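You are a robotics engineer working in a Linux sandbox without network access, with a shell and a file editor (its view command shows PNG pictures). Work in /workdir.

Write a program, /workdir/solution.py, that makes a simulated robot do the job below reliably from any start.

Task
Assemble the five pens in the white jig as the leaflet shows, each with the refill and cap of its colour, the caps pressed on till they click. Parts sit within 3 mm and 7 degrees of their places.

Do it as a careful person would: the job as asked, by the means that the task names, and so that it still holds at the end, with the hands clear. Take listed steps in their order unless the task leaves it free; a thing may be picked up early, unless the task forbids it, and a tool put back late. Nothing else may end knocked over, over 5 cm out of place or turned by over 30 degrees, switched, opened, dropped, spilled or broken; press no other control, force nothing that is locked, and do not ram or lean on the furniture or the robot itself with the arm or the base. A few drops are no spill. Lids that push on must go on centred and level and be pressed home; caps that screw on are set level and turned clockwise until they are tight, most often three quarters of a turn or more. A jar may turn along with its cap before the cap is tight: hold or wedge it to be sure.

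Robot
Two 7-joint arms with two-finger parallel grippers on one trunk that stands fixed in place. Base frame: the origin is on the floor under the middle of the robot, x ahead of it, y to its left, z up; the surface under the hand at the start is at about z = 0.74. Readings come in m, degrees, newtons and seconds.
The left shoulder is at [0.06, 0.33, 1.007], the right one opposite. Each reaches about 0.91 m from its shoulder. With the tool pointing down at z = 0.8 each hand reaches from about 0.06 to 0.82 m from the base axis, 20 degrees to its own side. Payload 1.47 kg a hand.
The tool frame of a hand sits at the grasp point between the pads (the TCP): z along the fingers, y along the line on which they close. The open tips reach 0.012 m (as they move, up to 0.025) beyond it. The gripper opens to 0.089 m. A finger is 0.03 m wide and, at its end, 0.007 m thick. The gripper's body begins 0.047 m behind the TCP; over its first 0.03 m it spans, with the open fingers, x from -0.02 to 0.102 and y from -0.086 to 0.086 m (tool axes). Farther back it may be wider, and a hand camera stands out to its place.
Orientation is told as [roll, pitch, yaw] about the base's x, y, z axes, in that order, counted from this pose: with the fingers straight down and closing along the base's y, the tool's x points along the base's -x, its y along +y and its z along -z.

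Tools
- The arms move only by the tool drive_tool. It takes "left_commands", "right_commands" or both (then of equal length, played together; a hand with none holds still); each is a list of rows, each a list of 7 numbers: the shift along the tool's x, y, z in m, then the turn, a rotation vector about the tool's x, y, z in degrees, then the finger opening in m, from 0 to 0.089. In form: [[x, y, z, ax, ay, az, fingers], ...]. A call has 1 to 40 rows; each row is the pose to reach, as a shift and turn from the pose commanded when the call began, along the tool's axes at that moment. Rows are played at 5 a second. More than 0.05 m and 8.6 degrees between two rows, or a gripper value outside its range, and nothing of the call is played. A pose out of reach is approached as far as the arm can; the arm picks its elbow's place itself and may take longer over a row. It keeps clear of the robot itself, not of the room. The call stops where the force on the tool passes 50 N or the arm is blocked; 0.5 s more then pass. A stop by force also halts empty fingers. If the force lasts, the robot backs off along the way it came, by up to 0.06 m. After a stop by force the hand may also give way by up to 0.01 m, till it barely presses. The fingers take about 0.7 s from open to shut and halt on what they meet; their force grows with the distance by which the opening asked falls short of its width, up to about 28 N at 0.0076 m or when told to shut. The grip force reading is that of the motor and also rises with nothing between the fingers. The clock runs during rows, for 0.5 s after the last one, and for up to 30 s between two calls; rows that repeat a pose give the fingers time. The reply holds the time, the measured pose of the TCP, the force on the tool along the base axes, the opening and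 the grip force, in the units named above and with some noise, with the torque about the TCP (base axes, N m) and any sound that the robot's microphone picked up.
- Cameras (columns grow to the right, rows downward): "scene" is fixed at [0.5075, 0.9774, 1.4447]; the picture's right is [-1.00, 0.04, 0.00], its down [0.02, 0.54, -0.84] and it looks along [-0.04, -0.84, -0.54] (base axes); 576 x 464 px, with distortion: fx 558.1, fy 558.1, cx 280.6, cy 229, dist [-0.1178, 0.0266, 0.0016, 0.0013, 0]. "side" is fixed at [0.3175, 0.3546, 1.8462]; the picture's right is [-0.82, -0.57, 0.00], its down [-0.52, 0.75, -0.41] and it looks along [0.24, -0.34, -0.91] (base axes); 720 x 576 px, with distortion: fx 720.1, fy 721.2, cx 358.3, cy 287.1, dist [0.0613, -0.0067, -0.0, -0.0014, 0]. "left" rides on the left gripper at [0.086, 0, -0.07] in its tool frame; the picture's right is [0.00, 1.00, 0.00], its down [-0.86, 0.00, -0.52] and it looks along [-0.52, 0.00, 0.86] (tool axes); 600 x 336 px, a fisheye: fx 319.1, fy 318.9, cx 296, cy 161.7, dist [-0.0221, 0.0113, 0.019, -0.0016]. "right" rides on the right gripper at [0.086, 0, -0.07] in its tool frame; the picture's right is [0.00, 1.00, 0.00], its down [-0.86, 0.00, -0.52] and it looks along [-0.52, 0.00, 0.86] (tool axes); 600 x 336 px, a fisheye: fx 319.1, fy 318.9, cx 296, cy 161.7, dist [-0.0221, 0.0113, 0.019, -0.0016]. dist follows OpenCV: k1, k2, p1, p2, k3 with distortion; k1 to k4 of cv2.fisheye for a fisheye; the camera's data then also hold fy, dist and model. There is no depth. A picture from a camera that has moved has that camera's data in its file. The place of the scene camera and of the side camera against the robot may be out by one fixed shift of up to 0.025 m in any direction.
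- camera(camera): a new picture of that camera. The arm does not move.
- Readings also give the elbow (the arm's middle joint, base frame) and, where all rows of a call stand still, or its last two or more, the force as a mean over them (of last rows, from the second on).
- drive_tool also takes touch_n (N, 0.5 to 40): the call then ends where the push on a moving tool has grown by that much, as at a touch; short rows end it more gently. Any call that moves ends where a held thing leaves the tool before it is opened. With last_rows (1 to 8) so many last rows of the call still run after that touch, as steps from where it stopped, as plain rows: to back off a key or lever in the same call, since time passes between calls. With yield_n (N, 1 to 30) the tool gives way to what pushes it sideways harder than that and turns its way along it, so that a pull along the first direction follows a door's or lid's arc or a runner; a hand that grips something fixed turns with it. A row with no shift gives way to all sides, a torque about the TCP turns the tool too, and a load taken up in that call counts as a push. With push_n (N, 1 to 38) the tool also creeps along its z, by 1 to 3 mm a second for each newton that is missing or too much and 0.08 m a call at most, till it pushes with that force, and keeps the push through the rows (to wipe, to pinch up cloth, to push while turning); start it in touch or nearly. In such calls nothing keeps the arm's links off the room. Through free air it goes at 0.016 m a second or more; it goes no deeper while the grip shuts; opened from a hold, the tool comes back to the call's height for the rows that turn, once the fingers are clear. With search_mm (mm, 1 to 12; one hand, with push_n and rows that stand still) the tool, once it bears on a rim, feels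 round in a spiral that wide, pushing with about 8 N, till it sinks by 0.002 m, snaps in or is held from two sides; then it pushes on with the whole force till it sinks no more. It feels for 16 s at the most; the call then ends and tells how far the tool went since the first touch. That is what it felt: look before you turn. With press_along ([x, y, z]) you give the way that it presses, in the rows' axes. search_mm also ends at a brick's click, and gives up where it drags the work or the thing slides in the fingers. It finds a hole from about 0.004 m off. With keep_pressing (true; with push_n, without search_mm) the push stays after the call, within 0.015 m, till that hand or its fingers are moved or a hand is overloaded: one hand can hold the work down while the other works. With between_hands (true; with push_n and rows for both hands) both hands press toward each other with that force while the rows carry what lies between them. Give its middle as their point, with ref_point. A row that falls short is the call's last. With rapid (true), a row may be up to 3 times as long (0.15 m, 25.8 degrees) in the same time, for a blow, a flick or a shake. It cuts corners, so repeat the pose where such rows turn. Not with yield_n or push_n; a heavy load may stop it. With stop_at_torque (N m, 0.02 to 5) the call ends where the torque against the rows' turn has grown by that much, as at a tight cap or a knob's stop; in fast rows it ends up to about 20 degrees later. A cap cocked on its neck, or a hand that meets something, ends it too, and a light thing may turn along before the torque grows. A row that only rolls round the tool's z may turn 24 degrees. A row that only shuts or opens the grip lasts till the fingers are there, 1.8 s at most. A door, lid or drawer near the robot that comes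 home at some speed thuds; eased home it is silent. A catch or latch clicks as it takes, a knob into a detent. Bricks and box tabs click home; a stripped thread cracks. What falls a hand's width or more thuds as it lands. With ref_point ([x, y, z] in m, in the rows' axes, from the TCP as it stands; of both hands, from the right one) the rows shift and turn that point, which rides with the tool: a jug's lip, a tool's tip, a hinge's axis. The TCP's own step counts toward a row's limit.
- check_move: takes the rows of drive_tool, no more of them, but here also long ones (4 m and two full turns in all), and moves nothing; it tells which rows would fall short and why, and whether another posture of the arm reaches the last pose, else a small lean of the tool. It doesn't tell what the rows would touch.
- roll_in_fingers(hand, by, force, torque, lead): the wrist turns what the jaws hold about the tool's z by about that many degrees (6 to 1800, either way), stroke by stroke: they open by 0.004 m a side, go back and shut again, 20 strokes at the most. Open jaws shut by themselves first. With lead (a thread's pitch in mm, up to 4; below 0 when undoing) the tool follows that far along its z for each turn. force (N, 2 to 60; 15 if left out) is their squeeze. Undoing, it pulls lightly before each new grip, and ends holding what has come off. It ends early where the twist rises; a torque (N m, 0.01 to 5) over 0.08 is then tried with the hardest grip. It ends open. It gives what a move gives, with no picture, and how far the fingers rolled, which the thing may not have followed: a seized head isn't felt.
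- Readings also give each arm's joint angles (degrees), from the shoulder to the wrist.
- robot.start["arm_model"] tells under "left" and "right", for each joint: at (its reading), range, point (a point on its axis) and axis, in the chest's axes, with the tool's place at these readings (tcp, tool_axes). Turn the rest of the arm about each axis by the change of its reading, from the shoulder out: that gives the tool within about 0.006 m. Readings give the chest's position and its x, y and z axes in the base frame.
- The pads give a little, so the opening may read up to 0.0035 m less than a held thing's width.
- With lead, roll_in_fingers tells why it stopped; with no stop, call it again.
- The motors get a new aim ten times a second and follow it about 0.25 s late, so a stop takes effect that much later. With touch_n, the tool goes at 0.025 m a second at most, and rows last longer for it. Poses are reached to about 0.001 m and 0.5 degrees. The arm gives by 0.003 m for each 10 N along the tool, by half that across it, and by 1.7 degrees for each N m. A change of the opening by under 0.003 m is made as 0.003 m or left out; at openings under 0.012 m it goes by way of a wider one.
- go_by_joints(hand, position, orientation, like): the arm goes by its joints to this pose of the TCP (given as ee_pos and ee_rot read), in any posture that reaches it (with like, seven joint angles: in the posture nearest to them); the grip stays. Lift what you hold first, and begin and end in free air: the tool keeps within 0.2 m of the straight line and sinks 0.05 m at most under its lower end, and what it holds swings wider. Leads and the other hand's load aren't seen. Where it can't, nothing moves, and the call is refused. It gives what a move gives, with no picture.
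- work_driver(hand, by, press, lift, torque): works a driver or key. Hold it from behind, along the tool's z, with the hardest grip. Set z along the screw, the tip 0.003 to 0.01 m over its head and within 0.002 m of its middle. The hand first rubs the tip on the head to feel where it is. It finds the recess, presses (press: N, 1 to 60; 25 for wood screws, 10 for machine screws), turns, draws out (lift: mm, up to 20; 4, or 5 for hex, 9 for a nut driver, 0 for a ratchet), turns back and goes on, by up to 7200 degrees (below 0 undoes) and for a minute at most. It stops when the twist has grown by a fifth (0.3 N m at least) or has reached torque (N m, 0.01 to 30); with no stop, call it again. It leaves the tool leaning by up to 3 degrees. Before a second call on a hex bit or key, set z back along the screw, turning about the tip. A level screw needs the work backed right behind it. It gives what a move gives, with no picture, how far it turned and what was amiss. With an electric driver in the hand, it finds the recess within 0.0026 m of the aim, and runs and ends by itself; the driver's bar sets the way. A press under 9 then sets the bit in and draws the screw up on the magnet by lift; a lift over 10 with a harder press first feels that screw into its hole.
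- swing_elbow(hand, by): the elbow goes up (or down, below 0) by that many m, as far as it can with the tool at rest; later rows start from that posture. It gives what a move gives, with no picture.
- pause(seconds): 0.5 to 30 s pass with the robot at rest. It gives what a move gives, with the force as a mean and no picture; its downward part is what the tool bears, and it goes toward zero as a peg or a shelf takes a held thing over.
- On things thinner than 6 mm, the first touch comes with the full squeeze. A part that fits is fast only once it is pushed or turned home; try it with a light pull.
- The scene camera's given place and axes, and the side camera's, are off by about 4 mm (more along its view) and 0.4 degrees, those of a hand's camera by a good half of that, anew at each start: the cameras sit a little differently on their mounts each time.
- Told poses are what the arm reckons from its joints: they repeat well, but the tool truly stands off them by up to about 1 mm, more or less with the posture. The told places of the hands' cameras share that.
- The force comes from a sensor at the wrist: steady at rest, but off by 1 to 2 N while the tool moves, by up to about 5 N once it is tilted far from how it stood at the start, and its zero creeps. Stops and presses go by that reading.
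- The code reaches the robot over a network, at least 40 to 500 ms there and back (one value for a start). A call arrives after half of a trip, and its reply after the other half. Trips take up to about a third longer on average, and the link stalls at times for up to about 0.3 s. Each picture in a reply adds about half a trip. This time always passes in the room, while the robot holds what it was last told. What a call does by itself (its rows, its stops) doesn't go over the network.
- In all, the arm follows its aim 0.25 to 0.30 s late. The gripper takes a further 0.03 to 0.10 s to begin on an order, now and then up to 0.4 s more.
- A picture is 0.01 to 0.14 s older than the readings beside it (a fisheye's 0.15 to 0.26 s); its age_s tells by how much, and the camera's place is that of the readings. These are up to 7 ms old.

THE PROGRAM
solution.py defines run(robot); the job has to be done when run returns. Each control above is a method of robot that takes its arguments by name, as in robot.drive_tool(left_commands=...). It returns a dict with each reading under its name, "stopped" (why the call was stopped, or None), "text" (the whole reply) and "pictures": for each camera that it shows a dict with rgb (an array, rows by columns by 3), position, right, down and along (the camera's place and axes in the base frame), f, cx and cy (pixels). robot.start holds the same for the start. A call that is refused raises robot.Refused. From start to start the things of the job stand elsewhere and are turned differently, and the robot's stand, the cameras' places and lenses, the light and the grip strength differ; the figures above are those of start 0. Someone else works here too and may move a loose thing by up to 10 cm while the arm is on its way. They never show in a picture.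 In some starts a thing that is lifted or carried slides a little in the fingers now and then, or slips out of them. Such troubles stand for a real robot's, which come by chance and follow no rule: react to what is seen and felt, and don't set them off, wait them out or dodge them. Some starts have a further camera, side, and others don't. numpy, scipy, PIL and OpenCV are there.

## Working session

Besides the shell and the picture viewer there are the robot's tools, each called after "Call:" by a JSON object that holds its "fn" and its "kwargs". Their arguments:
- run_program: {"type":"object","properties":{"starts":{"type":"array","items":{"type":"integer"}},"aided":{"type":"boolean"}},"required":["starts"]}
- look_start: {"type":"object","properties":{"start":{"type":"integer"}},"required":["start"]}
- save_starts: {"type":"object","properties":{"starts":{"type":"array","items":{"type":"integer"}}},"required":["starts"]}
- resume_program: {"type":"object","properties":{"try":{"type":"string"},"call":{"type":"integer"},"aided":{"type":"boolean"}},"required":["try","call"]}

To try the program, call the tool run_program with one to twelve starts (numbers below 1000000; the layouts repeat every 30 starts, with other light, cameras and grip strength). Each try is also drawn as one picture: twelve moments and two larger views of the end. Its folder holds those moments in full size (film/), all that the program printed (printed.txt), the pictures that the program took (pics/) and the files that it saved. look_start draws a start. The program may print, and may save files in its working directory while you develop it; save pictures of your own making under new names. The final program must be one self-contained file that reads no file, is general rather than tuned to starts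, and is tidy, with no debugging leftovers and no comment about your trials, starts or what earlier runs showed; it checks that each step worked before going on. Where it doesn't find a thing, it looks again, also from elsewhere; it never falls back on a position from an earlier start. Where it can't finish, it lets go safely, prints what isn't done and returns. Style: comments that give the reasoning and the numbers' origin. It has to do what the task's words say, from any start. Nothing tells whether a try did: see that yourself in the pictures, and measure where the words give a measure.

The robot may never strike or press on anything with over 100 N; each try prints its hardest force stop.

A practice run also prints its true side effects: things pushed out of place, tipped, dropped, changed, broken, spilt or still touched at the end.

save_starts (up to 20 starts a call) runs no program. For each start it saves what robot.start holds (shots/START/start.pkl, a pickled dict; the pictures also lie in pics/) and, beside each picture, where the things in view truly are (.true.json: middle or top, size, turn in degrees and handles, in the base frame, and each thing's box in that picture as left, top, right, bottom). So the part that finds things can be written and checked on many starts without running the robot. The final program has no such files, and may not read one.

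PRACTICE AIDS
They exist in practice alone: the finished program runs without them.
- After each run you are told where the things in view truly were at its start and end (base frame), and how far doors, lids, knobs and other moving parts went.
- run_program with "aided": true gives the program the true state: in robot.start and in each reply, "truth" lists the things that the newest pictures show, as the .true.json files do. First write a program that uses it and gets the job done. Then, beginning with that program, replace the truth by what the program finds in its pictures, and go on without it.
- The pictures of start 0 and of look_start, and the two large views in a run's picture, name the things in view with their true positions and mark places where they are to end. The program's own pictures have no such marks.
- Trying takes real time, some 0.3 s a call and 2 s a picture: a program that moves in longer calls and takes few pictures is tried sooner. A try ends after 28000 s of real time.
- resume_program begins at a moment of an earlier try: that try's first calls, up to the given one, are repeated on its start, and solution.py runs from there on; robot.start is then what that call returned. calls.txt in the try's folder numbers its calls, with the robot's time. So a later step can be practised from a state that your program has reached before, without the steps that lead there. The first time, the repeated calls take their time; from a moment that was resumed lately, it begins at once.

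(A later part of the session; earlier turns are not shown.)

View /workdir/tmp/a.png

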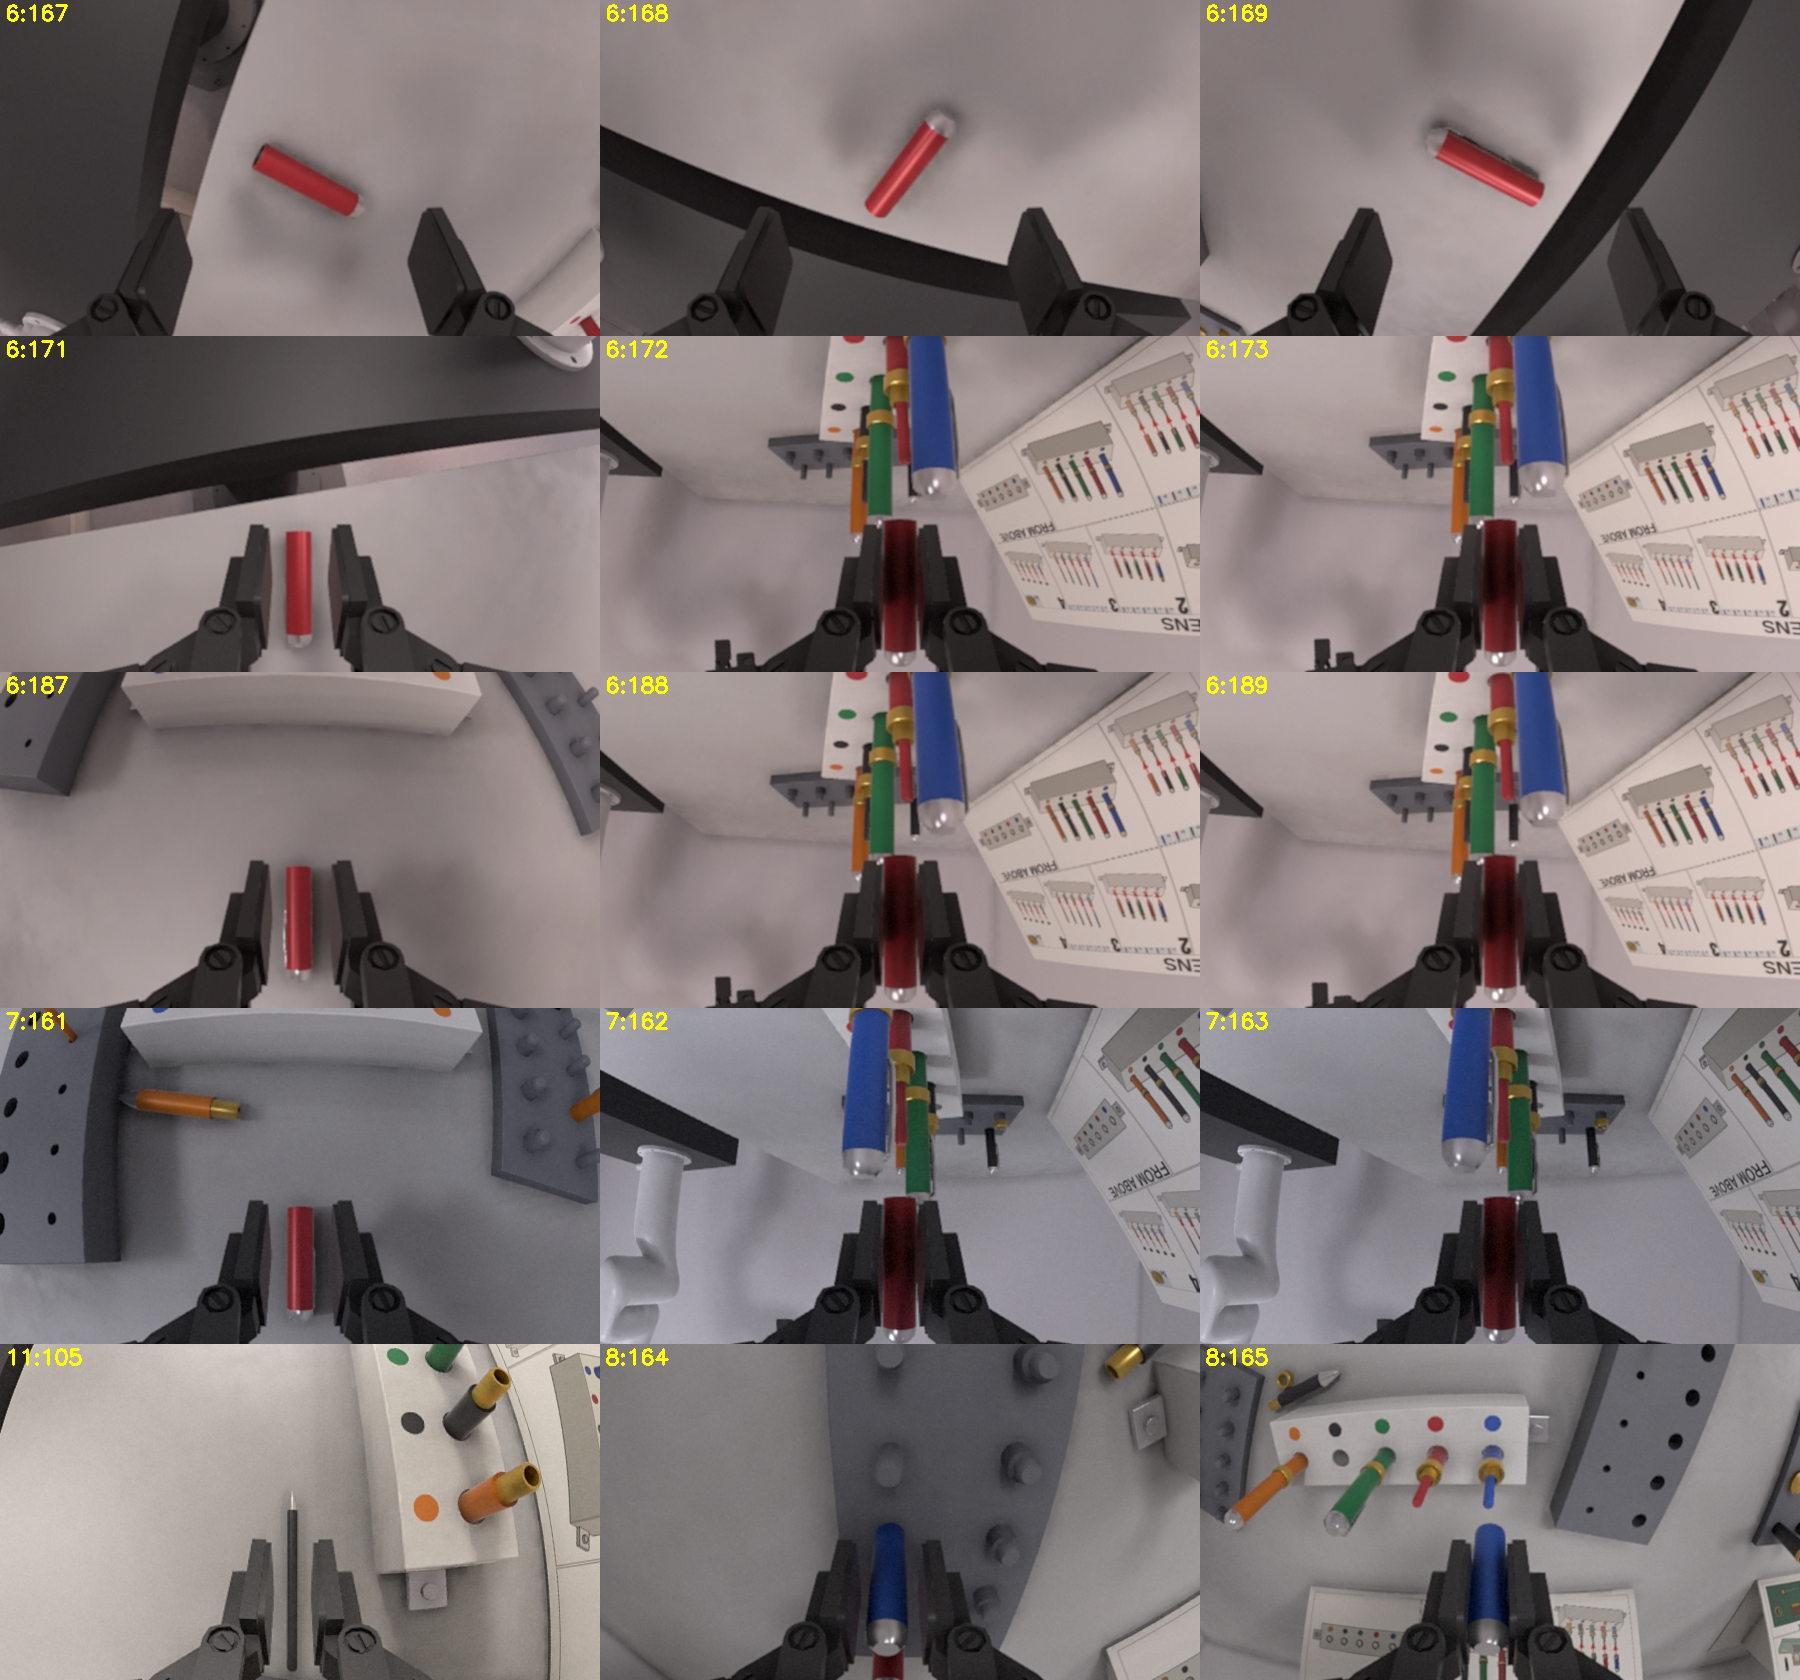

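```bash
cd /workdir && wc -l src/* && cat src/a_head* src/b_vision*
```

```text
  167 src/a_head.py
  229 src/b_vision.py
  277 src/c_things.py
  123 src/d_stray.py
  222 src/e_hand.py
  208 src/f_cell.py
  138 src/g_plan.py
  256 src/h_work.py
   90 src/z_dev.py
 1710 total
"""Assemble five pens in the white jig: barrels, refills, centre rings, caps.

Everything is found with the two hand cameras. Each camera is first calibrated
on the jig; after that the known shapes of the kit are fitted to the edges in
its pictures. A part is taken from its rack, looked at in the fingers, lowered
into its place by touch and looked at again. One that slips out of the fingers
is searched for and picked up where it lies. Lengths are in m and angles in
degrees, in the base frame unless said otherwise.
"""
import copy
import functools
import itertools
from collections import namedtuple

import cv2
import numpy as np
from scipy.optimize import least_squares, linear_sum_assignment
from scipy.spatial.transform import Rotation

MM = 0.001
AHEAD, LEFT, UP = np.eye(3)

# ---------------------------------------------------------------- the kit
# Sizes are those of the kit, measured by triangulation and by touch.
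TABLE = 0.740
PENS = 5
PITCH = 40 * MM                     # between neighbours, in the jig and in both racks
JIG_TOP = TABLE + 50 * MM
NECK_TOP = TABLE + 92 * MM          # of a barrel in the jig
REFILL_TOP = TABLE + 122 * MM       # of a refill in its barrel
HOLE_RADIUS, DOT_RADIUS = 7.5 * MM, 6 * MM
DOT_OFFSET = 23.5 * MM              # from each hole to its colour dot
RACK_SIZE = (210 * MM, 100 * MM)

# A part is a stack of cylinders. Places on it count from its foot, which is its lower end in the pen.
Section = namedtuple("Section", "low high radius paint")
Kind = namedtuple("Kind", [
    "name", "length", "width", "sections",
    "stored", "side",               # in the rack: the height of the foot, the row's place across the rack
    "seated",                       # the height of the foot in the finished pen
    "entry",                        # the height of what it has to pass first on its way down
    "freed", "caught",              # the foot is lowered to the first height; from the second on it is safely in
    "tips",                         # where the fingertips end when it is taken standing
    "station",                      # where they touch the table when it is taken lying
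])


def sections(*rows):
    return tuple(Section(low * MM, high * MM, radius * MM, paint) for low, high, radius, paint in rows)


# The barrel drops its last few mm by itself, which leaves it free of side load.
BARREL = Kind("barrel", 86 * MM, 14 * MM,
              sections((18, 70, 6.8, "own"), (70, 85.7, 5.1, "brass"), (0, 18, 3, "chrome")),
              stored=TABLE + 6 * MM, side=26 * MM, seated=TABLE + 6 * MM, entry=JIG_TOP,
              freed=TABLE + 12 * MM, caught=TABLE + 30 * MM, tips=48 * MM, station=64 * MM)
# The barrel's bore narrows 28 mm below the neck. A refill that is pushed there
# may wedge, while a free one slides by; so it is let go above that step.
REFILL = Kind("refill", 98 * MM, 5.5 * MM, sections((11, 96.5, 2.7, "own"), (0, 11, 1.2, "chrome")),
              stored=TABLE + 6 * MM, side=-26 * MM, seated=TABLE + 24 * MM, entry=NECK_TOP,
              freed=NECK_TOP - 22 * MM, caught=NECK_TOP - 12 * MM, tips=72 * MM, station=55 * MM)
RING = Kind("ring", 8 * MM, 17 * MM, sections((0.5, 8, 8.2, "brass")),
            stored=TABLE + 24 * MM, side=26 * MM, seated=TABLE + 76 * MM, entry=REFILL_TOP,
            freed=TABLE + 74 * MM, caught=TABLE + 82 * MM, tips=-6.5 * MM, station=4 * MM)
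CAP = Kind("cap", 61 * MM, 14 * MM, sections((0, 54, 6.8, "own"), (54, 61, 5.5, "chrome")),
           stored=TABLE + 14 * MM, side=-26 * MM, seated=TABLE + 84 * MM, entry=REFILL_TOP,
           freed=TABLE + 82 * MM, caught=TABLE + 89 * MM, tips=22 * MM, station=24 * MM)
KINDS = (BARREL, REFILL, RING, CAP)     # in the leaflet's order

# A tint is the direction in RGB along which a surface stands out from grey surroundings.
DARK = -np.ones(3) / 3
BRASS = np.array([0.606, 0.170, -0.776])


class Trouble(Exception):
    """A step did not work out."""


# ---------------------------------------------------------------- geometry
def unit(vector):
    return vector / np.linalg.norm(vector, axis=-1, keepdims=True)


def level(point, height):
    return np.array([point[0], point[1], height])


def heading(vector):
    return np.degrees(np.arctan2(vector[1], vector[0]))


def wrap(angle):
    return (angle + 180) % 360 - 180


def turn(yaw):
    """The rotation about the vertical by this angle."""
    cos, sin = np.cos(np.radians(yaw)), np.sin(np.radians(yaw))
    return np.array([[cos, -sin, 0.0], [sin, cos, 0.0], [0.0, 0.0, 1.0]])


def across(axis):
    """Two directions at right angles to an axis, or to each of several."""
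    first = unit(np.cross(axis, [0.01, 0.003, 1]))
    return first, np.cross(axis, first)


def tool_axes(roll, pitch, yaw):
    """The tool's axes, as columns, for an orientation as the robot tells it."""
    return Rotation.from_euler("xyz", [roll, pitch, yaw], degrees=True).as_matrix() @ np.diag([-1.0, 1, -1])


class Pose(namedtuple("Pose", "position pitch yaw")):
    """A pose of the tool in which the fingers close on a level line. The yaw counts whole turns too."""

    @property
    def axes(self):
        return tool_axes(0, self.pitch, self.yaw)

    def at(self, position):
        return self._replace(position=position)

    def at_height(self, height):
        return self.at(level(self.position, height))


def crossing(start, change, low, high):
    """From which share to which share of its way a ray lies between two bounds."""
    return np.sort([(low - start) / (change + 1e-12), (high - start) / (change + 1e-12)], axis=0)


SHORT_OF = 0.995                    # sight lines end just short of a point, so that its own surface spares it


class Cylinder(namedtuple("Cylinder", "foot axis low high radius")):
    def distance(self, points):
        along = (points - self.foot) @ self.axis
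        aside = np.linalg.norm(points - self.foot - along[:, None] * self.axis, axis=1)
        return np.max([aside - self.radius, self.low - along, along - self.high], axis=0)

    def hides(self, eye, points):
        ray = points - eye
        start, rise = (eye - self.foot) @ self.axis, ray @ self.axis
        first, last = np.clip(crossing(start, rise, self.low, self.high), 0, SHORT_OF)
        origin, flat = eye - self.foot - start * self.axis, ray - rise[:, None] * self.axis
        nearest = np.clip(-(flat @ origin) / ((flat ** 2).sum(axis=1) + 1e-12), first, last)
        return (first < last) & (np.linalg.norm(origin + nearest[:, None] * flat, axis=1) < self.radius + 0.5 * MM)


class Block(namedtuple("Block", "middle yaw size")):
    """An upright box, given by the middle of its top."""

    def distance(self, points):
        local = (points - self.middle) @ turn(self.yaw)
        return np.maximum((np.abs(local[:, :2]) - np.array(self.size) / 2).max(axis=1), local[:, 2])

    def hides(self, eye, points):
        half = np.array(self.size) / 2
        first, last = crossing((eye - self.middle) @ turn(self.yaw), (points - eye) @ turn(self.yaw),
                               np.append(-half, -1), np.append(half, 0))
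        return np.maximum(first.max(axis=1), 0) < np.minimum(last.min(axis=1), SHORT_OF)


def solids_of(things):
    return {key: solid for thing in things for key, solid in thing.solids().items()}


# ---------------------------------------------------------------- pictures and edges
FINGERTIP = 24.8 * MM               # beyond the TCP, at the small openings used here
PAD = 15 * MM                       # half the width of a finger
WIDE = 0.089                        # the full opening
SEEN = 0.45                         # a thing is there if this share of its outline is found

# A finger as boxes in the tool frame, in mm: half width in x, y from the pad's face, z.
FINGER_BOXES = ((15.5, (0, 8), (-15, 25.5)), (11, (0, 15), (-20, 17.5)),
                (17, (1, 22), (-50, -13)), (15, (10, 55), (-70, -28)))

# An outline is a line of points on the edge of a convex thing whose middle is `inside`.
Outline = namedtuple("Outline", "view points inside tint solid")


def ramp(value, none, full):
    return np.clip((value - none) / (full - none), 0, 1)


def chroma(colour):
    """A colour without its brightness; near 0 for black and grey."""
    grey = colour.mean(axis=-1, keepdims=True)
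    return (colour - grey) / (grey + 25)


class View:
    """A picture of a hand's fisheye camera, with the hand's pose at that time."""

    def __init__(self, picture, hand):
        self.raw = cv2.GaussianBlur(picture["rgb"].astype(np.float32), (0, 0), 0.8)
        self.gain = hand.gain
        self.position, self.axes, self.opening = hand.position, hand.axes, hand.opening
        self.focal = np.array([picture["f"], picture.get("fy", picture["f"])])
        self.centre = np.array([picture["cx"], picture["cy"]])
        self.dist = np.asarray(picture["dist"], float)
        left, _, right = np.linalg.svd([picture["right"], picture["down"], picture["along"]])
        self.told = picture["position"] + hand.offset, left @ right
        self.place(hand.mount)
        self.free = self.finger_mask()

    def place(self, mount):
        """Correct the told camera pose by a shift and a rotation vector in its own axes."""
        eye, frame = self.told
        self.eye = eye + mount[:3] @ frame
        self.frame = Rotation.from_rotvec(mount[3:], degrees=True).as_matrix().T @ frame

    def mounted(self, mount):
        other = copy.copy(self)
        other.place(mount)
        return other

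    def project(self, points):
        local = (points - self.eye) @ self.frame.T
        radius = np.hypot(local[..., 0], local[..., 1]) + 1e-12
        angle = np.arctan2(radius, local[..., 2])
        square, k = np.minimum(angle, 1.3) ** 2, self.dist
        angle = angle * (1 + square * (k[0] + square * (k[1] + square * (k[2] + square * k[3]))))
        return local[..., :2] * (angle / radius)[..., None] * self.focal + self.centre

    def finger_mask(self):
        """1 where the picture shows neither the fingers nor its own border."""
        mask = np.zeros(self.raw.shape[:2], np.uint8)
        mask[2:-2, 2:-2] = 1
        for side, (half, across, along) in itertools.product((-1, 1), FINGER_BOXES):
            corners = np.array(list(itertools.product((-half, half), across, along))) * MM
            corners[:, 1] = side * (corners[:, 1] + self.opening / 2)
            corners[:, 2] -= 12 * MM * (self.opening / WIDE) ** 3      # open fingers draw back
            pixels = self.project(self.position + corners @ self.axes.T)
            cv2.fillConvexPoly(mask, cv2.convexHull(np.round(pixels).astype(np.int32)), 0)
        return mask

    @staticmethod
    def lookup(image, pixels, method=cv2.INTER_LINEAR):
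        count = pixels.size // 2    # OpenCV wants them as a picture of moderate width
        grid = np.zeros((count // 256 + 1, 256, 2), np.float32)
        grid.reshape(-1, 2)[:count] = pixels.reshape(-1, 2)
        values = cv2.remap(image, grid, None, method).reshape(-1, *image.shape[2:])
        return values[:count].reshape(pixels.shape[:-1] + image.shape[2:])

    def colours(self, pixels):
        return self.lookup(self.raw, pixels) * self.gain

    def shows(self, pixels):
        return self.lookup(self.free, pixels, cv2.INTER_NEAREST) > 0

    def sees(self, points, things):
        """Which points lie in the picture with none of the things in front."""
        seen = self.shows(self.project(points))
        for solid in solids_of(things).values():
            seen[seen] = ~solid.hides(self.eye, points[seen])
        return seen

    def likeness(self, tint):
        """For each pixel, from 0 to 1, how much it looks like a matt surface of this tint."""
        colours = self.raw * self.gain
        grey, colour = colours.mean(axis=2), chroma(colours)
        strength = np.linalg.norm(colour, axis=2) + 1e-6
        if tint is DARK:            # black is under half as bright as whatever it lies on
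            ground = cv2.morphologyEx(grey, cv2.MORPH_CLOSE, np.ones((35, 35)))
            return np.float32(ramp(grey / (ground + 1), 0.6, 0.45) * ramp(strength, 0.3, 0.2) * self.free)
        # The nearest hues, brass and orange, lie 18 degrees apart.
        hue = np.degrees(np.arccos(np.clip(colour @ tint / strength, -1, 1)))
        return np.float32(ramp(strength, 0.12, 0.24) * ramp(hue, 15, 9) * self.free)

    def plan(self, height, middle, half, step):
        """The picture as a map of a level plane: its points, colours and where they are seen."""
        ticks = np.arange(-half, half, step)
        x, y = np.meshgrid(middle[0] + ticks, middle[1] + ticks, indexing="ij")
        points = np.stack([x, y, np.full_like(x, height)], -1)
        pixels = self.project(points)
        return points, self.colours(pixels), self.shows(pixels)


class Edges:
    """The points of some outlines that no thing hides, with their outward normals in the pictures."""

    def __init__(self, outlines, things=()):
        self.views = list({id(line.view): line.view for line in outlines}.values())
        counts = [len(line.points) for line in outlines]
        groups = np.repeat([self.views.index(line.view) for line in outlines], counts)
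        points = np.vstack([line.points for line in outlines])
        normals, self.keep = [], []
        for line in outlines:
            pixels = line.view.project(line.points)
            along = np.gradient(pixels, axis=0)
            normal = along[:, ::-1] * [1, -1] / (np.linalg.norm(along, axis=1)[:, None] + 1e-9)
            normal *= np.sign(np.mean(np.sum(normal * (pixels - line.view.project(line.inside)), axis=1)))
            normals.append(normal)
            self.keep.extend(line.view.shows(pixels + 2.5 * normal) & line.view.shows(pixels - 2.5 * normal))
        self.keep = np.array(self.keep)
        for key, solid in solids_of(things).items():
            foreign = np.repeat([line.solid != key for line in outlines], counts)
            for index, view in enumerate(self.views):
                rows = foreign & self.keep & (groups == index)
                self.keep[rows] = ~solid.hides(view.eye, points[rows])
        self.groups, self.normals = groups[self.keep], np.vstack(normals)[self.keep]
        self.tints = np.repeat([line.tint for line in outlines], counts, axis=0)[self.keep]
        self.pixels = self.locate(outlines)

    def locate(self, outlines):
        return np.vstack([line.view.project(line.points) for line in outlines])[self.keep]

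    def fall(self, pixels):
        """How much each point's tint falls off across the outline, at places (points, tries, 2)."""
        result = np.zeros(pixels.shape[:2])
        for index, view in enumerate(self.views):
            rows = self.groups == index
            if rows.any():
                inner, outer = (pixels[rows] + side * 1.25 * self.normals[rows, None] for side in (-1, 1))
                change = np.einsum("ntc,nc->nt", view.colours(inner) - view.colours(outer), self.tints[rows])
                result[rows] = change * (view.shows(inner) & view.shows(outer))
        return result

    def measure(self, reach):
        """The way to the strongest edge along each normal, in pixels, and its weight."""
        steps = np.arange(-reach - 1, reach + 1.01, 0.25)
        fall = self.fall(self.pixels[:, None] + steps[:, None] * self.normals[:, None])
        best = fall.argmax(axis=1)
        strength = fall.max(axis=1)
        peak = np.maximum(fall - 0.7 * strength[:, None], 1e-9) * (np.abs(steps - steps[best, None]) <= 2)
        offset = peak @ steps / peak.sum(axis=1)
        # Grain makes falls of up to about 4 grey levels; 15 is a clear edge.
        return offset, ramp(strength, 4, 15) * (np.abs(steps[best]) <= reach)

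    def support(self):
        """The share of the points that have an edge within 1.2 pixels."""
        if len(self.pixels) < 8:
            return 0.0
        offset, weight = self.measure(2.0)
        return float(np.mean(np.minimum(2 * weight, 1) * (np.abs(offset) < 1.2)))


def fit(trace, spread, search=True):
    """Find the values, about 0 +- spread, at which a model lies on the pictures' edges.

    A random search that narrows down on the sum of the edges' strengths finds
    the right edges; robust least squares on their distances then refines it.
    trace(values) gives the model's outlines and the things that may hide them.
    Returns the values and the share of the outlines that was found.
    """
    spread = np.asarray(spread, float)
    random = np.random.default_rng(0)

    def linearise(at):
        edges = Edges(*trace(at * spread))
        slopes = [(edges.locate(trace((at + 0.01 * step) * spread)[0]) - edges.pixels) / 0.01
                  for step in np.eye(len(at))]
        return edges, np.stack(slopes, axis=-1)

    at = np.zeros(len(spread))
    for width in (1.0, 0.4, 0.15) if search else ():
        edges, slopes = linearise(at)
        if len(edges.pixels) < 8:
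            return at * spread, 0.0
        tries = np.vstack([0 * at, width * random.normal(size=(1500, len(at)))])
        fall = edges.fall(edges.pixels[:, None] + np.einsum("npk,tk->ntp", slopes, tries))
        score = np.tanh(fall / 15).mean(axis=0) - 0.01 * ((at + tries) ** 2).sum(axis=1)
        at = at + tries[score.argmax()]
    for reach in (3.0, 2.0, 2.0):
        edges, slopes = linearise(at)
        if len(edges.pixels) < 8:
            return at * spread, 0.0
        offset, weight = edges.measure(reach)
        across = np.einsum("np,npk->nk", edges.normals, slopes)
        step = np.zeros(len(at))
        for _ in range(6):
            trust = weight / (1 + ((offset - across @ step) / (0.3 * reach)) ** 2)
            step = np.linalg.solve((across.T * trust) @ across + np.eye(len(at)), (across.T * trust) @ offset - at)
        at = at + step
    return at * spread, Edges(*trace(at * spread)).support()


def sweep(points, response, inside, outside, yaws, count):
    """The best few (x, y, yaw) for a pattern of spots on a map: high response inside, low outside."""
    step = points[1, 0, 0] - points[0, 0, 0]
    half = int(np.linalg.norm(np.vstack([inside, outside]), axis=1).max() / step) + 1
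    scores = []
    for yaw in yaws:
        kernel = np.zeros((2 * half + 1, 2 * half + 1), np.float32)
        for spots, weight in ((inside, 1 / len(inside)), (outside, -1 / len(outside))):
            cells = np.round(spots @ turn(yaw)[:2, :2].T / step).astype(int) + half
            np.add.at(kernel, tuple(cells.T), weight)
        scores.append(cv2.filter2D(response.astype(np.float32), -1, kernel, borderType=cv2.BORDER_CONSTANT))
    best, turns = np.max(scores, axis=0), np.argmax(scores, axis=0)
    for _ in range(count):
        cell = np.unravel_index(best.argmax(), best.shape)
        yield points[cell][0], points[cell][1], yaws[turns[cell]]
        best[np.linalg.norm(points - points[cell], axis=-1) < 0.03] = -np.inf
```

```bash
cd /workdir && cat src/c_things* src/d_stray*
```

```text
# ---------------------------------------------------------------- the things
STORED, HELD, LOST, LOOSE, SET = "stored", "held", "lost", "loose", "set"


class Part:
    """A barrel, refill, ring or cap, on an axis that points from its foot to its top."""

    def __init__(self, kind, rack, slot):
        self.kind, self.rack, self.slot = kind, rack, slot
        self.state = STORED
        self.foot, self.axis = np.zeros(3), UP
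        self.tint = BRASS if kind is RING else None     # the others' colours have to be read
        self.pen = slot             # the jig's hole that it belongs to; the rings are all alike
        self.misses = 0

    def __str__(self):
        return f"the {self.kind.name} of pen {self.pen + 1}"

    def at(self, length):
        return self.foot + np.multiply.outer(length, self.axis)

    @property
    def top(self):
        return self.at(self.kind.length)

    @property
    def middle(self):
        return self.at(self.kind.length / 2)

    @property
    def upright(self):
        return self.axis[2] > np.cos(np.radians(12))

    def placed(self, foot, axis=UP):
        """A copy at another place."""
        other = copy.copy(self)
        other.foot, other.axis = foot, axis
        return other

    def solids(self):
        return {(self.kind.name, self.slot, index): Cylinder(self.foot, self.axis, *section[:3])
                for index, section in enumerate(self.kind.sections)}

    def facing(self, view):
        """Across the axis: the direction to the camera, the one aside of it, and the distance."""
        sight = view.eye - self.foot
        sight = sight - (sight @ self.axis) * self.axis
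        return unit(sight), np.cross(self.axis, unit(sight)), np.linalg.norm(sight)

    def outlines(self, view):
        """The two sides and the end arcs of each matt section; chrome only mirrors its surroundings."""
        near, side, distance = self.facing(view)
        eye = (view.eye - self.foot) @ self.axis
        arc = np.linspace(-0.9, 0.9, 14)
        lines = []
        for index, (low, high, radius, paint) in enumerate(self.kind.sections):
            tint = {"own": self.tint, "brass": BRASS, "chrome": None}[paint]
            if tint is None:
                continue

            def rim(lengths, angles):
                return self.at(lengths) + radius * (np.outer(np.cos(angles), near) + np.outer(np.sin(angles), side))

            # In the shade between the fingers the colour fades, and only a dark shape is left.
            shade = tint + 0.25 * DARK
            edge = np.arccos(min(radius / distance, 0.95))
            lengths = np.linspace(low + MM, high - MM, max(int((high - low) / (2 * MM)), 6))
            pieces = [(rim(lengths, sign * edge), shade) for sign in (-1, 1)]
            for end, beyond in ((low, eye < low), (high, eye > high)):
                joined = [other for other in self.kind.sections if other.paint != paint and end in other[:2]]
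                if self.kind is REFILL and not joined:      # it ends in a ball
                    out = unit(np.cross(self.top - view.eye, side))
                    out *= np.sign(out @ self.axis)
                    ball = np.outer(np.cos(arc * 1.5), out) + np.outer(np.sin(arc * 1.5), side)
                    pieces.append((self.at(end) + radius * ball, shade))
                elif joined and paint == "brass" and self.tint is not None:     # against the barrel's colour
                    pieces.append((rim(end, arc * edge), unit(BRASS - self.tint)))
                elif beyond and not joined:                 # the end face shows, so its far side is the edge
                    pieces.append((rim(end, np.pi + arc * (np.pi - edge)), shade))
                else:
                    pieces.append((rim(end, arc * edge), shade))
            key = (self.kind.name, self.slot, index)
            lines += [Outline(view, points, self.at((low + high) / 2), way, key) for points, way in pieces]
        return lines

    def locate(self, views, modes, things, least=SEEN):
        """Fit the part to some pictures and return the share of its outline that shows.

        modes are the ways in which it may be off: pairs of likely shifts of its foot and its top.
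        It keeps its place if less than the least share shows.
        """
        modes = np.array(modes)

        def bent(values):
            foot_shift, top_shift = np.tensordot(values, modes, 1)
            return self.placed(self.foot + foot_shift, unit(self.top + top_shift - self.foot - foot_shift))

        def trace(values):
            other = bent(values)
            return [line for view in views for line in other.outlines(view)], [*things, other]

        values, support = fit(trace, np.ones(len(modes)))
        if support > least:
            found = bent(values)
            self.foot, self.axis = found.foot, found.axis
        return support

    def swaying(self, foot, top, along=0.0):
        """The modes of a part whose ends may be off to the side, and that may be off along its axis."""
        modes = [pair for way in across(self.axis) for pair in ((foot * way, 0 * way), (0 * way, top * way))]
        return modes + [(along * self.axis, along * self.axis)] * (along > 0)

    def sliding(self, spread):
        """The modes of a part that may be off on a level surface: shifted, and turned if it lies."""
        swing = spread * across(self.axis)[0]
        return shifting(spread) + [(-swing, swing)] * (not self.upright)

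    def face(self, view, things):
        """The visible pixels along the coloured side that faces the camera."""
        low, high, radius, _ = self.kind.sections[0]
        points = self.at(np.linspace(low + 3 * MM, high - 3 * MM, 40)) + radius * self.facing(view)[0]
        return view.project(points[view.sees(points, [thing for thing in things if thing is not self])])


def shifting(spread):
    """The modes of a part that may be so much aside as a whole."""
    return [(spread * way, spread * way) for way in (AHEAD, LEFT)]


def dark_spot(view, middle, radius):
    angles = np.linspace(0, 2 * np.pi, 24, endpoint=False)
    circle = np.stack([np.cos(angles), np.sin(angles), 0 * angles], axis=1)
    return Outline(view, middle + radius * circle, middle, DARK, None)


class Jig:
    """The white block: five holes in a row along its own y, each with a colour dot in front."""

    def __init__(self, x, y, yaw):
        self.middle, self.yaw = np.array([x, y, JIG_TOP]), yaw

    def at(self, x, y, height=JIG_TOP):
        return level(self.middle + turn(self.yaw) @ [x, y, 0], height)

    def hole(self, pen):
        return self.at(0, (2 - pen) * PITCH)

    def dot(self, pen):
        return self.at(-DOT_OFFSET, (2 - pen) * PITCH)

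    def spots(self):
        return np.array([place(pen) for place in (self.hole, self.dot) for pen in range(PENS)])

    def moved(self, x, y, yaw):
        return Jig(self.middle[0] + x, self.middle[1] + y, self.yaw + yaw)

    def solids(self):
        return {"jig": Block(self.at(-12 * MM, 0), self.yaw, (70 * MM, 205 * MM)),
                "tabs": Block(self.at(-12 * MM, 0, TABLE + 5 * MM), self.yaw, (24 * MM, 254 * MM))}

    def outlines(self, view, filled=()):
        return ([dark_spot(view, self.dot(pen), DOT_RADIUS) for pen in range(PENS)]
                + [dark_spot(view, self.hole(pen), HOLE_RADIUS) for pen in range(PENS) if pen not in filled])

    @staticmethod
    def find(view):
        """Look for the pattern of ten dark spots anywhere on the table."""
        points, colours, seen = view.plan(JIG_TOP, (0.6, 0.0), 0.4, 2 * MM)
        grey = cv2.GaussianBlur(colours.min(axis=2), (0, 0), 1.0)
        ground = cv2.morphologyEx(grey, cv2.MORPH_CLOSE, cv2.getStructuringElement(cv2.MORPH_ELLIPSE, (11, 11)))
        spotted = np.minimum(1 - grey / (ground + 1), 0.3) * seen
        spots = Jig(0, 0, 0).spots()[:, :2]
        for guess in sweep(points, spotted, spots, spots + [0, PITCH / 2], np.arange(-30, 31, 3), 3):
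            jig = Jig(*guess)
            values, support = fit(lambda values: (jig.moved(*values).outlines(view), ()), [2 * MM, 2 * MM, 2])
            jig = jig.moved(*values)
            # With a spot out of sight, the pattern could sit one hole off.
            ends = [Edges(jig.outlines(view)[pen::PENS]).support() for pen in (0, PENS - 1)]
            if min(support, *ends) > SEEN and view.shows(view.project(jig.spots())).all():
                return jig
        return None


class Rack:
    """A dark block with two rows of five parts, in holes or on pegs. Its own x runs along the rows."""

    def __init__(self, kinds, top):
        self.kinds, self.name = kinds, f"the rack of the {kinds[0].name}s"
        self.middle, self.yaw, self.found = np.array([0.0, 0.0, top]), 0.0, False
        self.parts = [Part(kind, self, slot) for kind in kinds for slot in range(PENS)]

    @property
    def stored(self):
        return [part for part in self.parts if part.state == STORED]

    @property
    def pose(self):
        return np.array([*self.middle[:2], self.yaw])

    def home(self, part):
        """Where the foot of this part stands in the rack."""
        return level(self.middle + turn(self.yaw) @ [(part.slot - 2) * PITCH, part.kind.side, 0], part.kind.stored)

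    def put(self, x, y, yaw):
        self.middle, self.yaw, self.found = np.array([x, y, self.middle[2]]), yaw, True
        for part in self.stored:
            part.foot, part.axis = self.home(part), UP
        return self

    def placed(self, x, y, yaw):
        """A copy at another place."""
        other = copy.copy(self)
        other.parts = [copy.copy(part) for part in self.parts]
        return other.put(x, y, yaw)

    def solids(self):
        pegs = {(self.name, part.kind.name, part.slot): Cylinder(level(self.home(part), self.middle[2]), UP,
                                                                 0, 18 * MM, 4.5 * MM)
                for part in self.parts if part.kind in (RING, CAP)}
        return {self.name: Block(self.middle, self.yaw, RACK_SIZE), **pegs}

    def outlines(self, view):
        """The block's silhouette: its lower edge on the sides that face the camera, else its upper edge."""
        lines = []
        for quarter in range(4):
            out, along, _ = turn(self.yaw + 90 * quarter).T
            depth, width = RACK_SIZE[quarter % 2], RACK_SIZE[1 - quarter % 2]
            points = self.middle + out * depth / 2 + np.outer(np.linspace(-0.45, 0.45, 30), along * width)
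            if (view.eye - self.middle) @ out > depth / 2:
                points[:, 2] = TABLE
            lines.append(Outline(view, points, self.middle, DARK, self.name))
        for part in self.parts:
            if part.state == STORED and part.kind is REFILL:                # it leans, so only its lower half counts
                lines += [side._replace(points=side.points[:len(side.points) // 2]) for side in part.outlines(view)[:2]]
            elif part.state == STORED:
                lines += part.outlines(view)
            elif part.state == SET and part.kind in (BARREL, REFILL):       # these leave a hole
                lines.append(dark_spot(view, level(self.home(part), self.middle[2]), part.kind.width / 2 + 0.6 * MM))
        return lines

    def match(self, views, guess, spread, things):
        """The pose near a guess that fits the pictures best, and the share of the outlines found."""
        def trace(values):
            other = self.placed(*(guess + values))
            return [line for view in views for line in other.outlines(view)], [*things, other, *other.stored]

        values, support = fit(trace, spread)
        return guess + values, support

    def follow(self, views, things):
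        """Check that the rack still stands where it was, and refine its place."""
        pose, support = self.match(views, self.pose, [2 * MM, 2 * MM, 1], things)
        if support > SEEN:
            self.put(*pose)
        return support > SEEN

    def find(self, view, things):
        """Look for a dark rectangle of the rack's size with its parts on it, anywhere in the picture."""
        points, colours, seen = view.plan((self.middle[2] + TABLE) / 2, view.position, 0.45, 4 * MM)
        grey = colours.mean(axis=2)
        table = np.percentile(grey[seen], 70)
        dark = np.clip((0.7 - grey / table) / 0.15, -1, 1) * seen       # the racks are half as bright
        grid = np.mgrid[-0.14:0.141:0.008, -0.084:0.085:0.008].reshape(2, -1).T
        beyond = (np.abs(grid) - np.array(RACK_SIZE) / 2).max(axis=1)
        matches = []
        for guess in sweep(points, dark, grid[beyond < 0], grid[beyond > 4 * MM], np.arange(-75, 76, 5), 3):
            pose, _ = self.match([view], np.array(guess), [8 * MM, 8 * MM, 4], things)
            pose, support = self.match([view], pose, [2 * MM, 2 * MM, 1], things)
            homes = np.array([self.placed(*pose).home(part) for part in self.parts])
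            if view.shows(view.project(homes)).mean() > 0.5:
                matches.append((support, *pose))
        if not matches or max(matches)[0] < SEEN:
            return False
        self.put(*max(matches)[1:])
        return True


# ---------------------------------------------------------------- a part that has fallen
VOXEL = 2.5 * MM                    # under half the refill's width
ROLL = 0.17                         # a search covers this much to each side


def colour_cloud(views, likes, things, around):
    """A grid of cells over the table, high where the views agree that the sought colour is there."""
    corner = level(around - ROLL, TABLE + VOXEL / 2)
    shape = (int(2 * ROLL / VOXEL),) * 2 + (int(0.17 / VOXEL),)
    cells = corner + VOXEL * np.indices(shape, np.float32).reshape(3, -1).T
    votes = np.array([view.lookup(like, view.project(cells)) for view, like in zip(views, likes)])
    index = np.flatnonzero((votes > 0.5).sum(axis=0) >= 2)
    for solid in solids_of(things).values():
        index = index[solid.distance(cells[index]) > MM]
    seen = np.array([view.sees(cells[index], things) for view in views])
    pro, contra = (votes[:, index] * seen).sum(axis=0), ((1 - votes[:, index]) * seen).sum(axis=0)
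    cloud = np.zeros(len(cells))
    # One view alone tells no depth, and a free view of bare table outweighs two in favour.
    cloud[index] = ramp(pro - 2 * contra, 1, 3)
    return corner, cloud.reshape(shape)


def cloud_guesses(part, corner, cloud, count):
    """The best few copies of the part that lie with their coloured section in the cloud."""
    low, high, radius, _ = part.kind.sections[0]
    along = np.linspace(low - high, high - low, 40) / 2
    angles = 2.4 * np.arange(40)    # a spiral under the surface; the ring is hollow
    ring = radius - 1.5 * MM if part.kind is RING else radius / 2
    random = np.random.default_rng(0)

    def best(middles, axes):
        first, second = across(axes)
        points = middles[:, None] + np.stack([along, ring * np.cos(angles), ring * np.sin(angles)], axis=1) @ \
            np.stack([axes, first, second], axis=1)
        cells = np.round((points - corner) / VOXEL).astype(int)
        inside = ((cells >= 0) & (cells < cloud.shape)).all(axis=-1)
        score = (cloud[tuple(np.moveaxis(cells * inside[..., None], -1, 0))] * inside).sum(axis=1)
        # Views from above leave the cloud too tall; the part is at its bottom.
        row = (score * (1 - 4 * (middles[:, 2] - TABLE))).argmax()
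        return middles[row], axes[row]

    for _ in range(count):
        cells = np.argwhere(cloud > 0)
        if len(cells) < 8:
            return
        starts = corner + VOXEL * random.choice(cells, 30000)
        middle, axis = best(starts + random.normal(size=starts.shape) * 2 * MM, unit(random.normal(size=starts.shape)))
        for width in (1.0, 0.4, 0.2):
            shifts, swings = width * random.normal(size=(2, 3000, 3))
            middle, axis = best(middle + 4 * MM * shifts, unit(axis + 0.15 * swings))
        guess = part.placed(middle - (low + high) / 2 * axis, axis)
        yield guess
        used = Cylinder(guess.foot, axis, low, high, radius).distance(corner + VOXEL * cells) < 2 * VOXEL
        cloud[tuple(cells[used].T)] = 0


def glitter(part, views, things):
    """How much the place of the part's chrome end stands out from the ground just beyond it."""
    low, high, radius, _ = part.kind.sections[-1]
    outward = 1 if low > 0 else -1
    contrasts = []
    for view in views:
        _, side, _ = part.facing(view)
        lengths, offsets = np.meshgrid(np.linspace(low, high, 8)[2:][::outward] - (outward < 0) * (high - low) / 3.5,
                                       np.linspace(-0.7, 0.7, 5) * radius)
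        points = part.at(lengths.ravel()) + np.outer(offsets.ravel(), side)
        seen = view.sees(points, things)
        if seen.mean() > 0.7:
            grey = view.colours(view.project(points[seen])).min(axis=1)
            contrasts.append(np.ptp(grey) / (grey.mean() + 25))
    return np.mean(contrasts) if contrasts else 0.0


def reversed_part(part):
    """The part end for end, with its coloured section in the same place."""
    low, high = part.kind.sections[0][:2]
    return part.placed(part.at(low + high), -part.axis)


def rested(part, things):
    """The ways in which a part like this one stands or lies level on the block or table beneath it."""
    kind, middle = part.kind, part.middle
    ground = max([TABLE] + [solid.middle[2] for solid in solids_of(things).values() if isinstance(solid, Block)
                            and solid.middle[2] < middle[2] and solid.distance(level(middle, TABLE)[None]) < 0])
    axis = unit(level(part.axis, 0))
    standing = part.placed(level(middle, ground))
    lying = part.placed(level(middle, ground + kind.width / 2) - kind.length / 2 * axis, axis)
    return [standing, lying] if kind is RING else [standing if part.axis[2] > 0.7 else lying]


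def find_strays(part, views, things, around, likely, least):
    """Copies of the part where these views show it with at least this merit, the best first.

    likely are copies at places that may hide most of it.
    """
    likes = [view.likeness(part.tint) for view in views]

    def fitted(guess, modes, handicap=0.0):
        """Fit a guess coarsely, then finely. Its merit is the shares of its outline and of its colour that show."""
        guess.locate(views, modes, things, least=0)
        support = guess.locate(views, 0.4 * np.array(modes), things, least=0)
        faces = [view.lookup(like, guess.face(view, things)) for view, like in zip(views, likes)]
        well_seen = sum(len(face) >= 8 for face in faces) >= 2
        return support * np.concatenate(faces).mean() - handicap if well_seen else 0.0, guess

    def best_way(guess):
        """Views from above tell height least well; so resting level is the first thought."""
        ways = [fitted(flat, flat.sliding(2.5 * MM) + [(5 * MM * flat.axis,) * 2] * (not flat.upright))
                for flat in rested(guess, things)]
        return max(*ways, fitted(guess, guess.swaying(3 * MM, 3 * MM, 5 * MM), 0.1), key=lambda way: way[0])

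    found = [fitted(guess, guess.swaying(MM, 2 * MM, MM)) for guess in likely]
    for guess in cloud_guesses(part, *colour_cloud(views, likes, things, around), 4):
        if part.kind is RING:       # its ends are alike
            found.append(best_way(guess if guess.axis[2] > 0 else reversed_part(guess)))
        else:
            ways = [best_way(way) for way in (reversed_part(guess), guess)]
            found.append(max(ways, key=lambda way: way[0] + glitter(way[1], views, things) * (part.kind is not BARREL)))
        if found[-1][0] > 0.8:
            break
    return [stray for merit, stray in sorted(found, key=lambda way: -way[0]) if merit > least]
```

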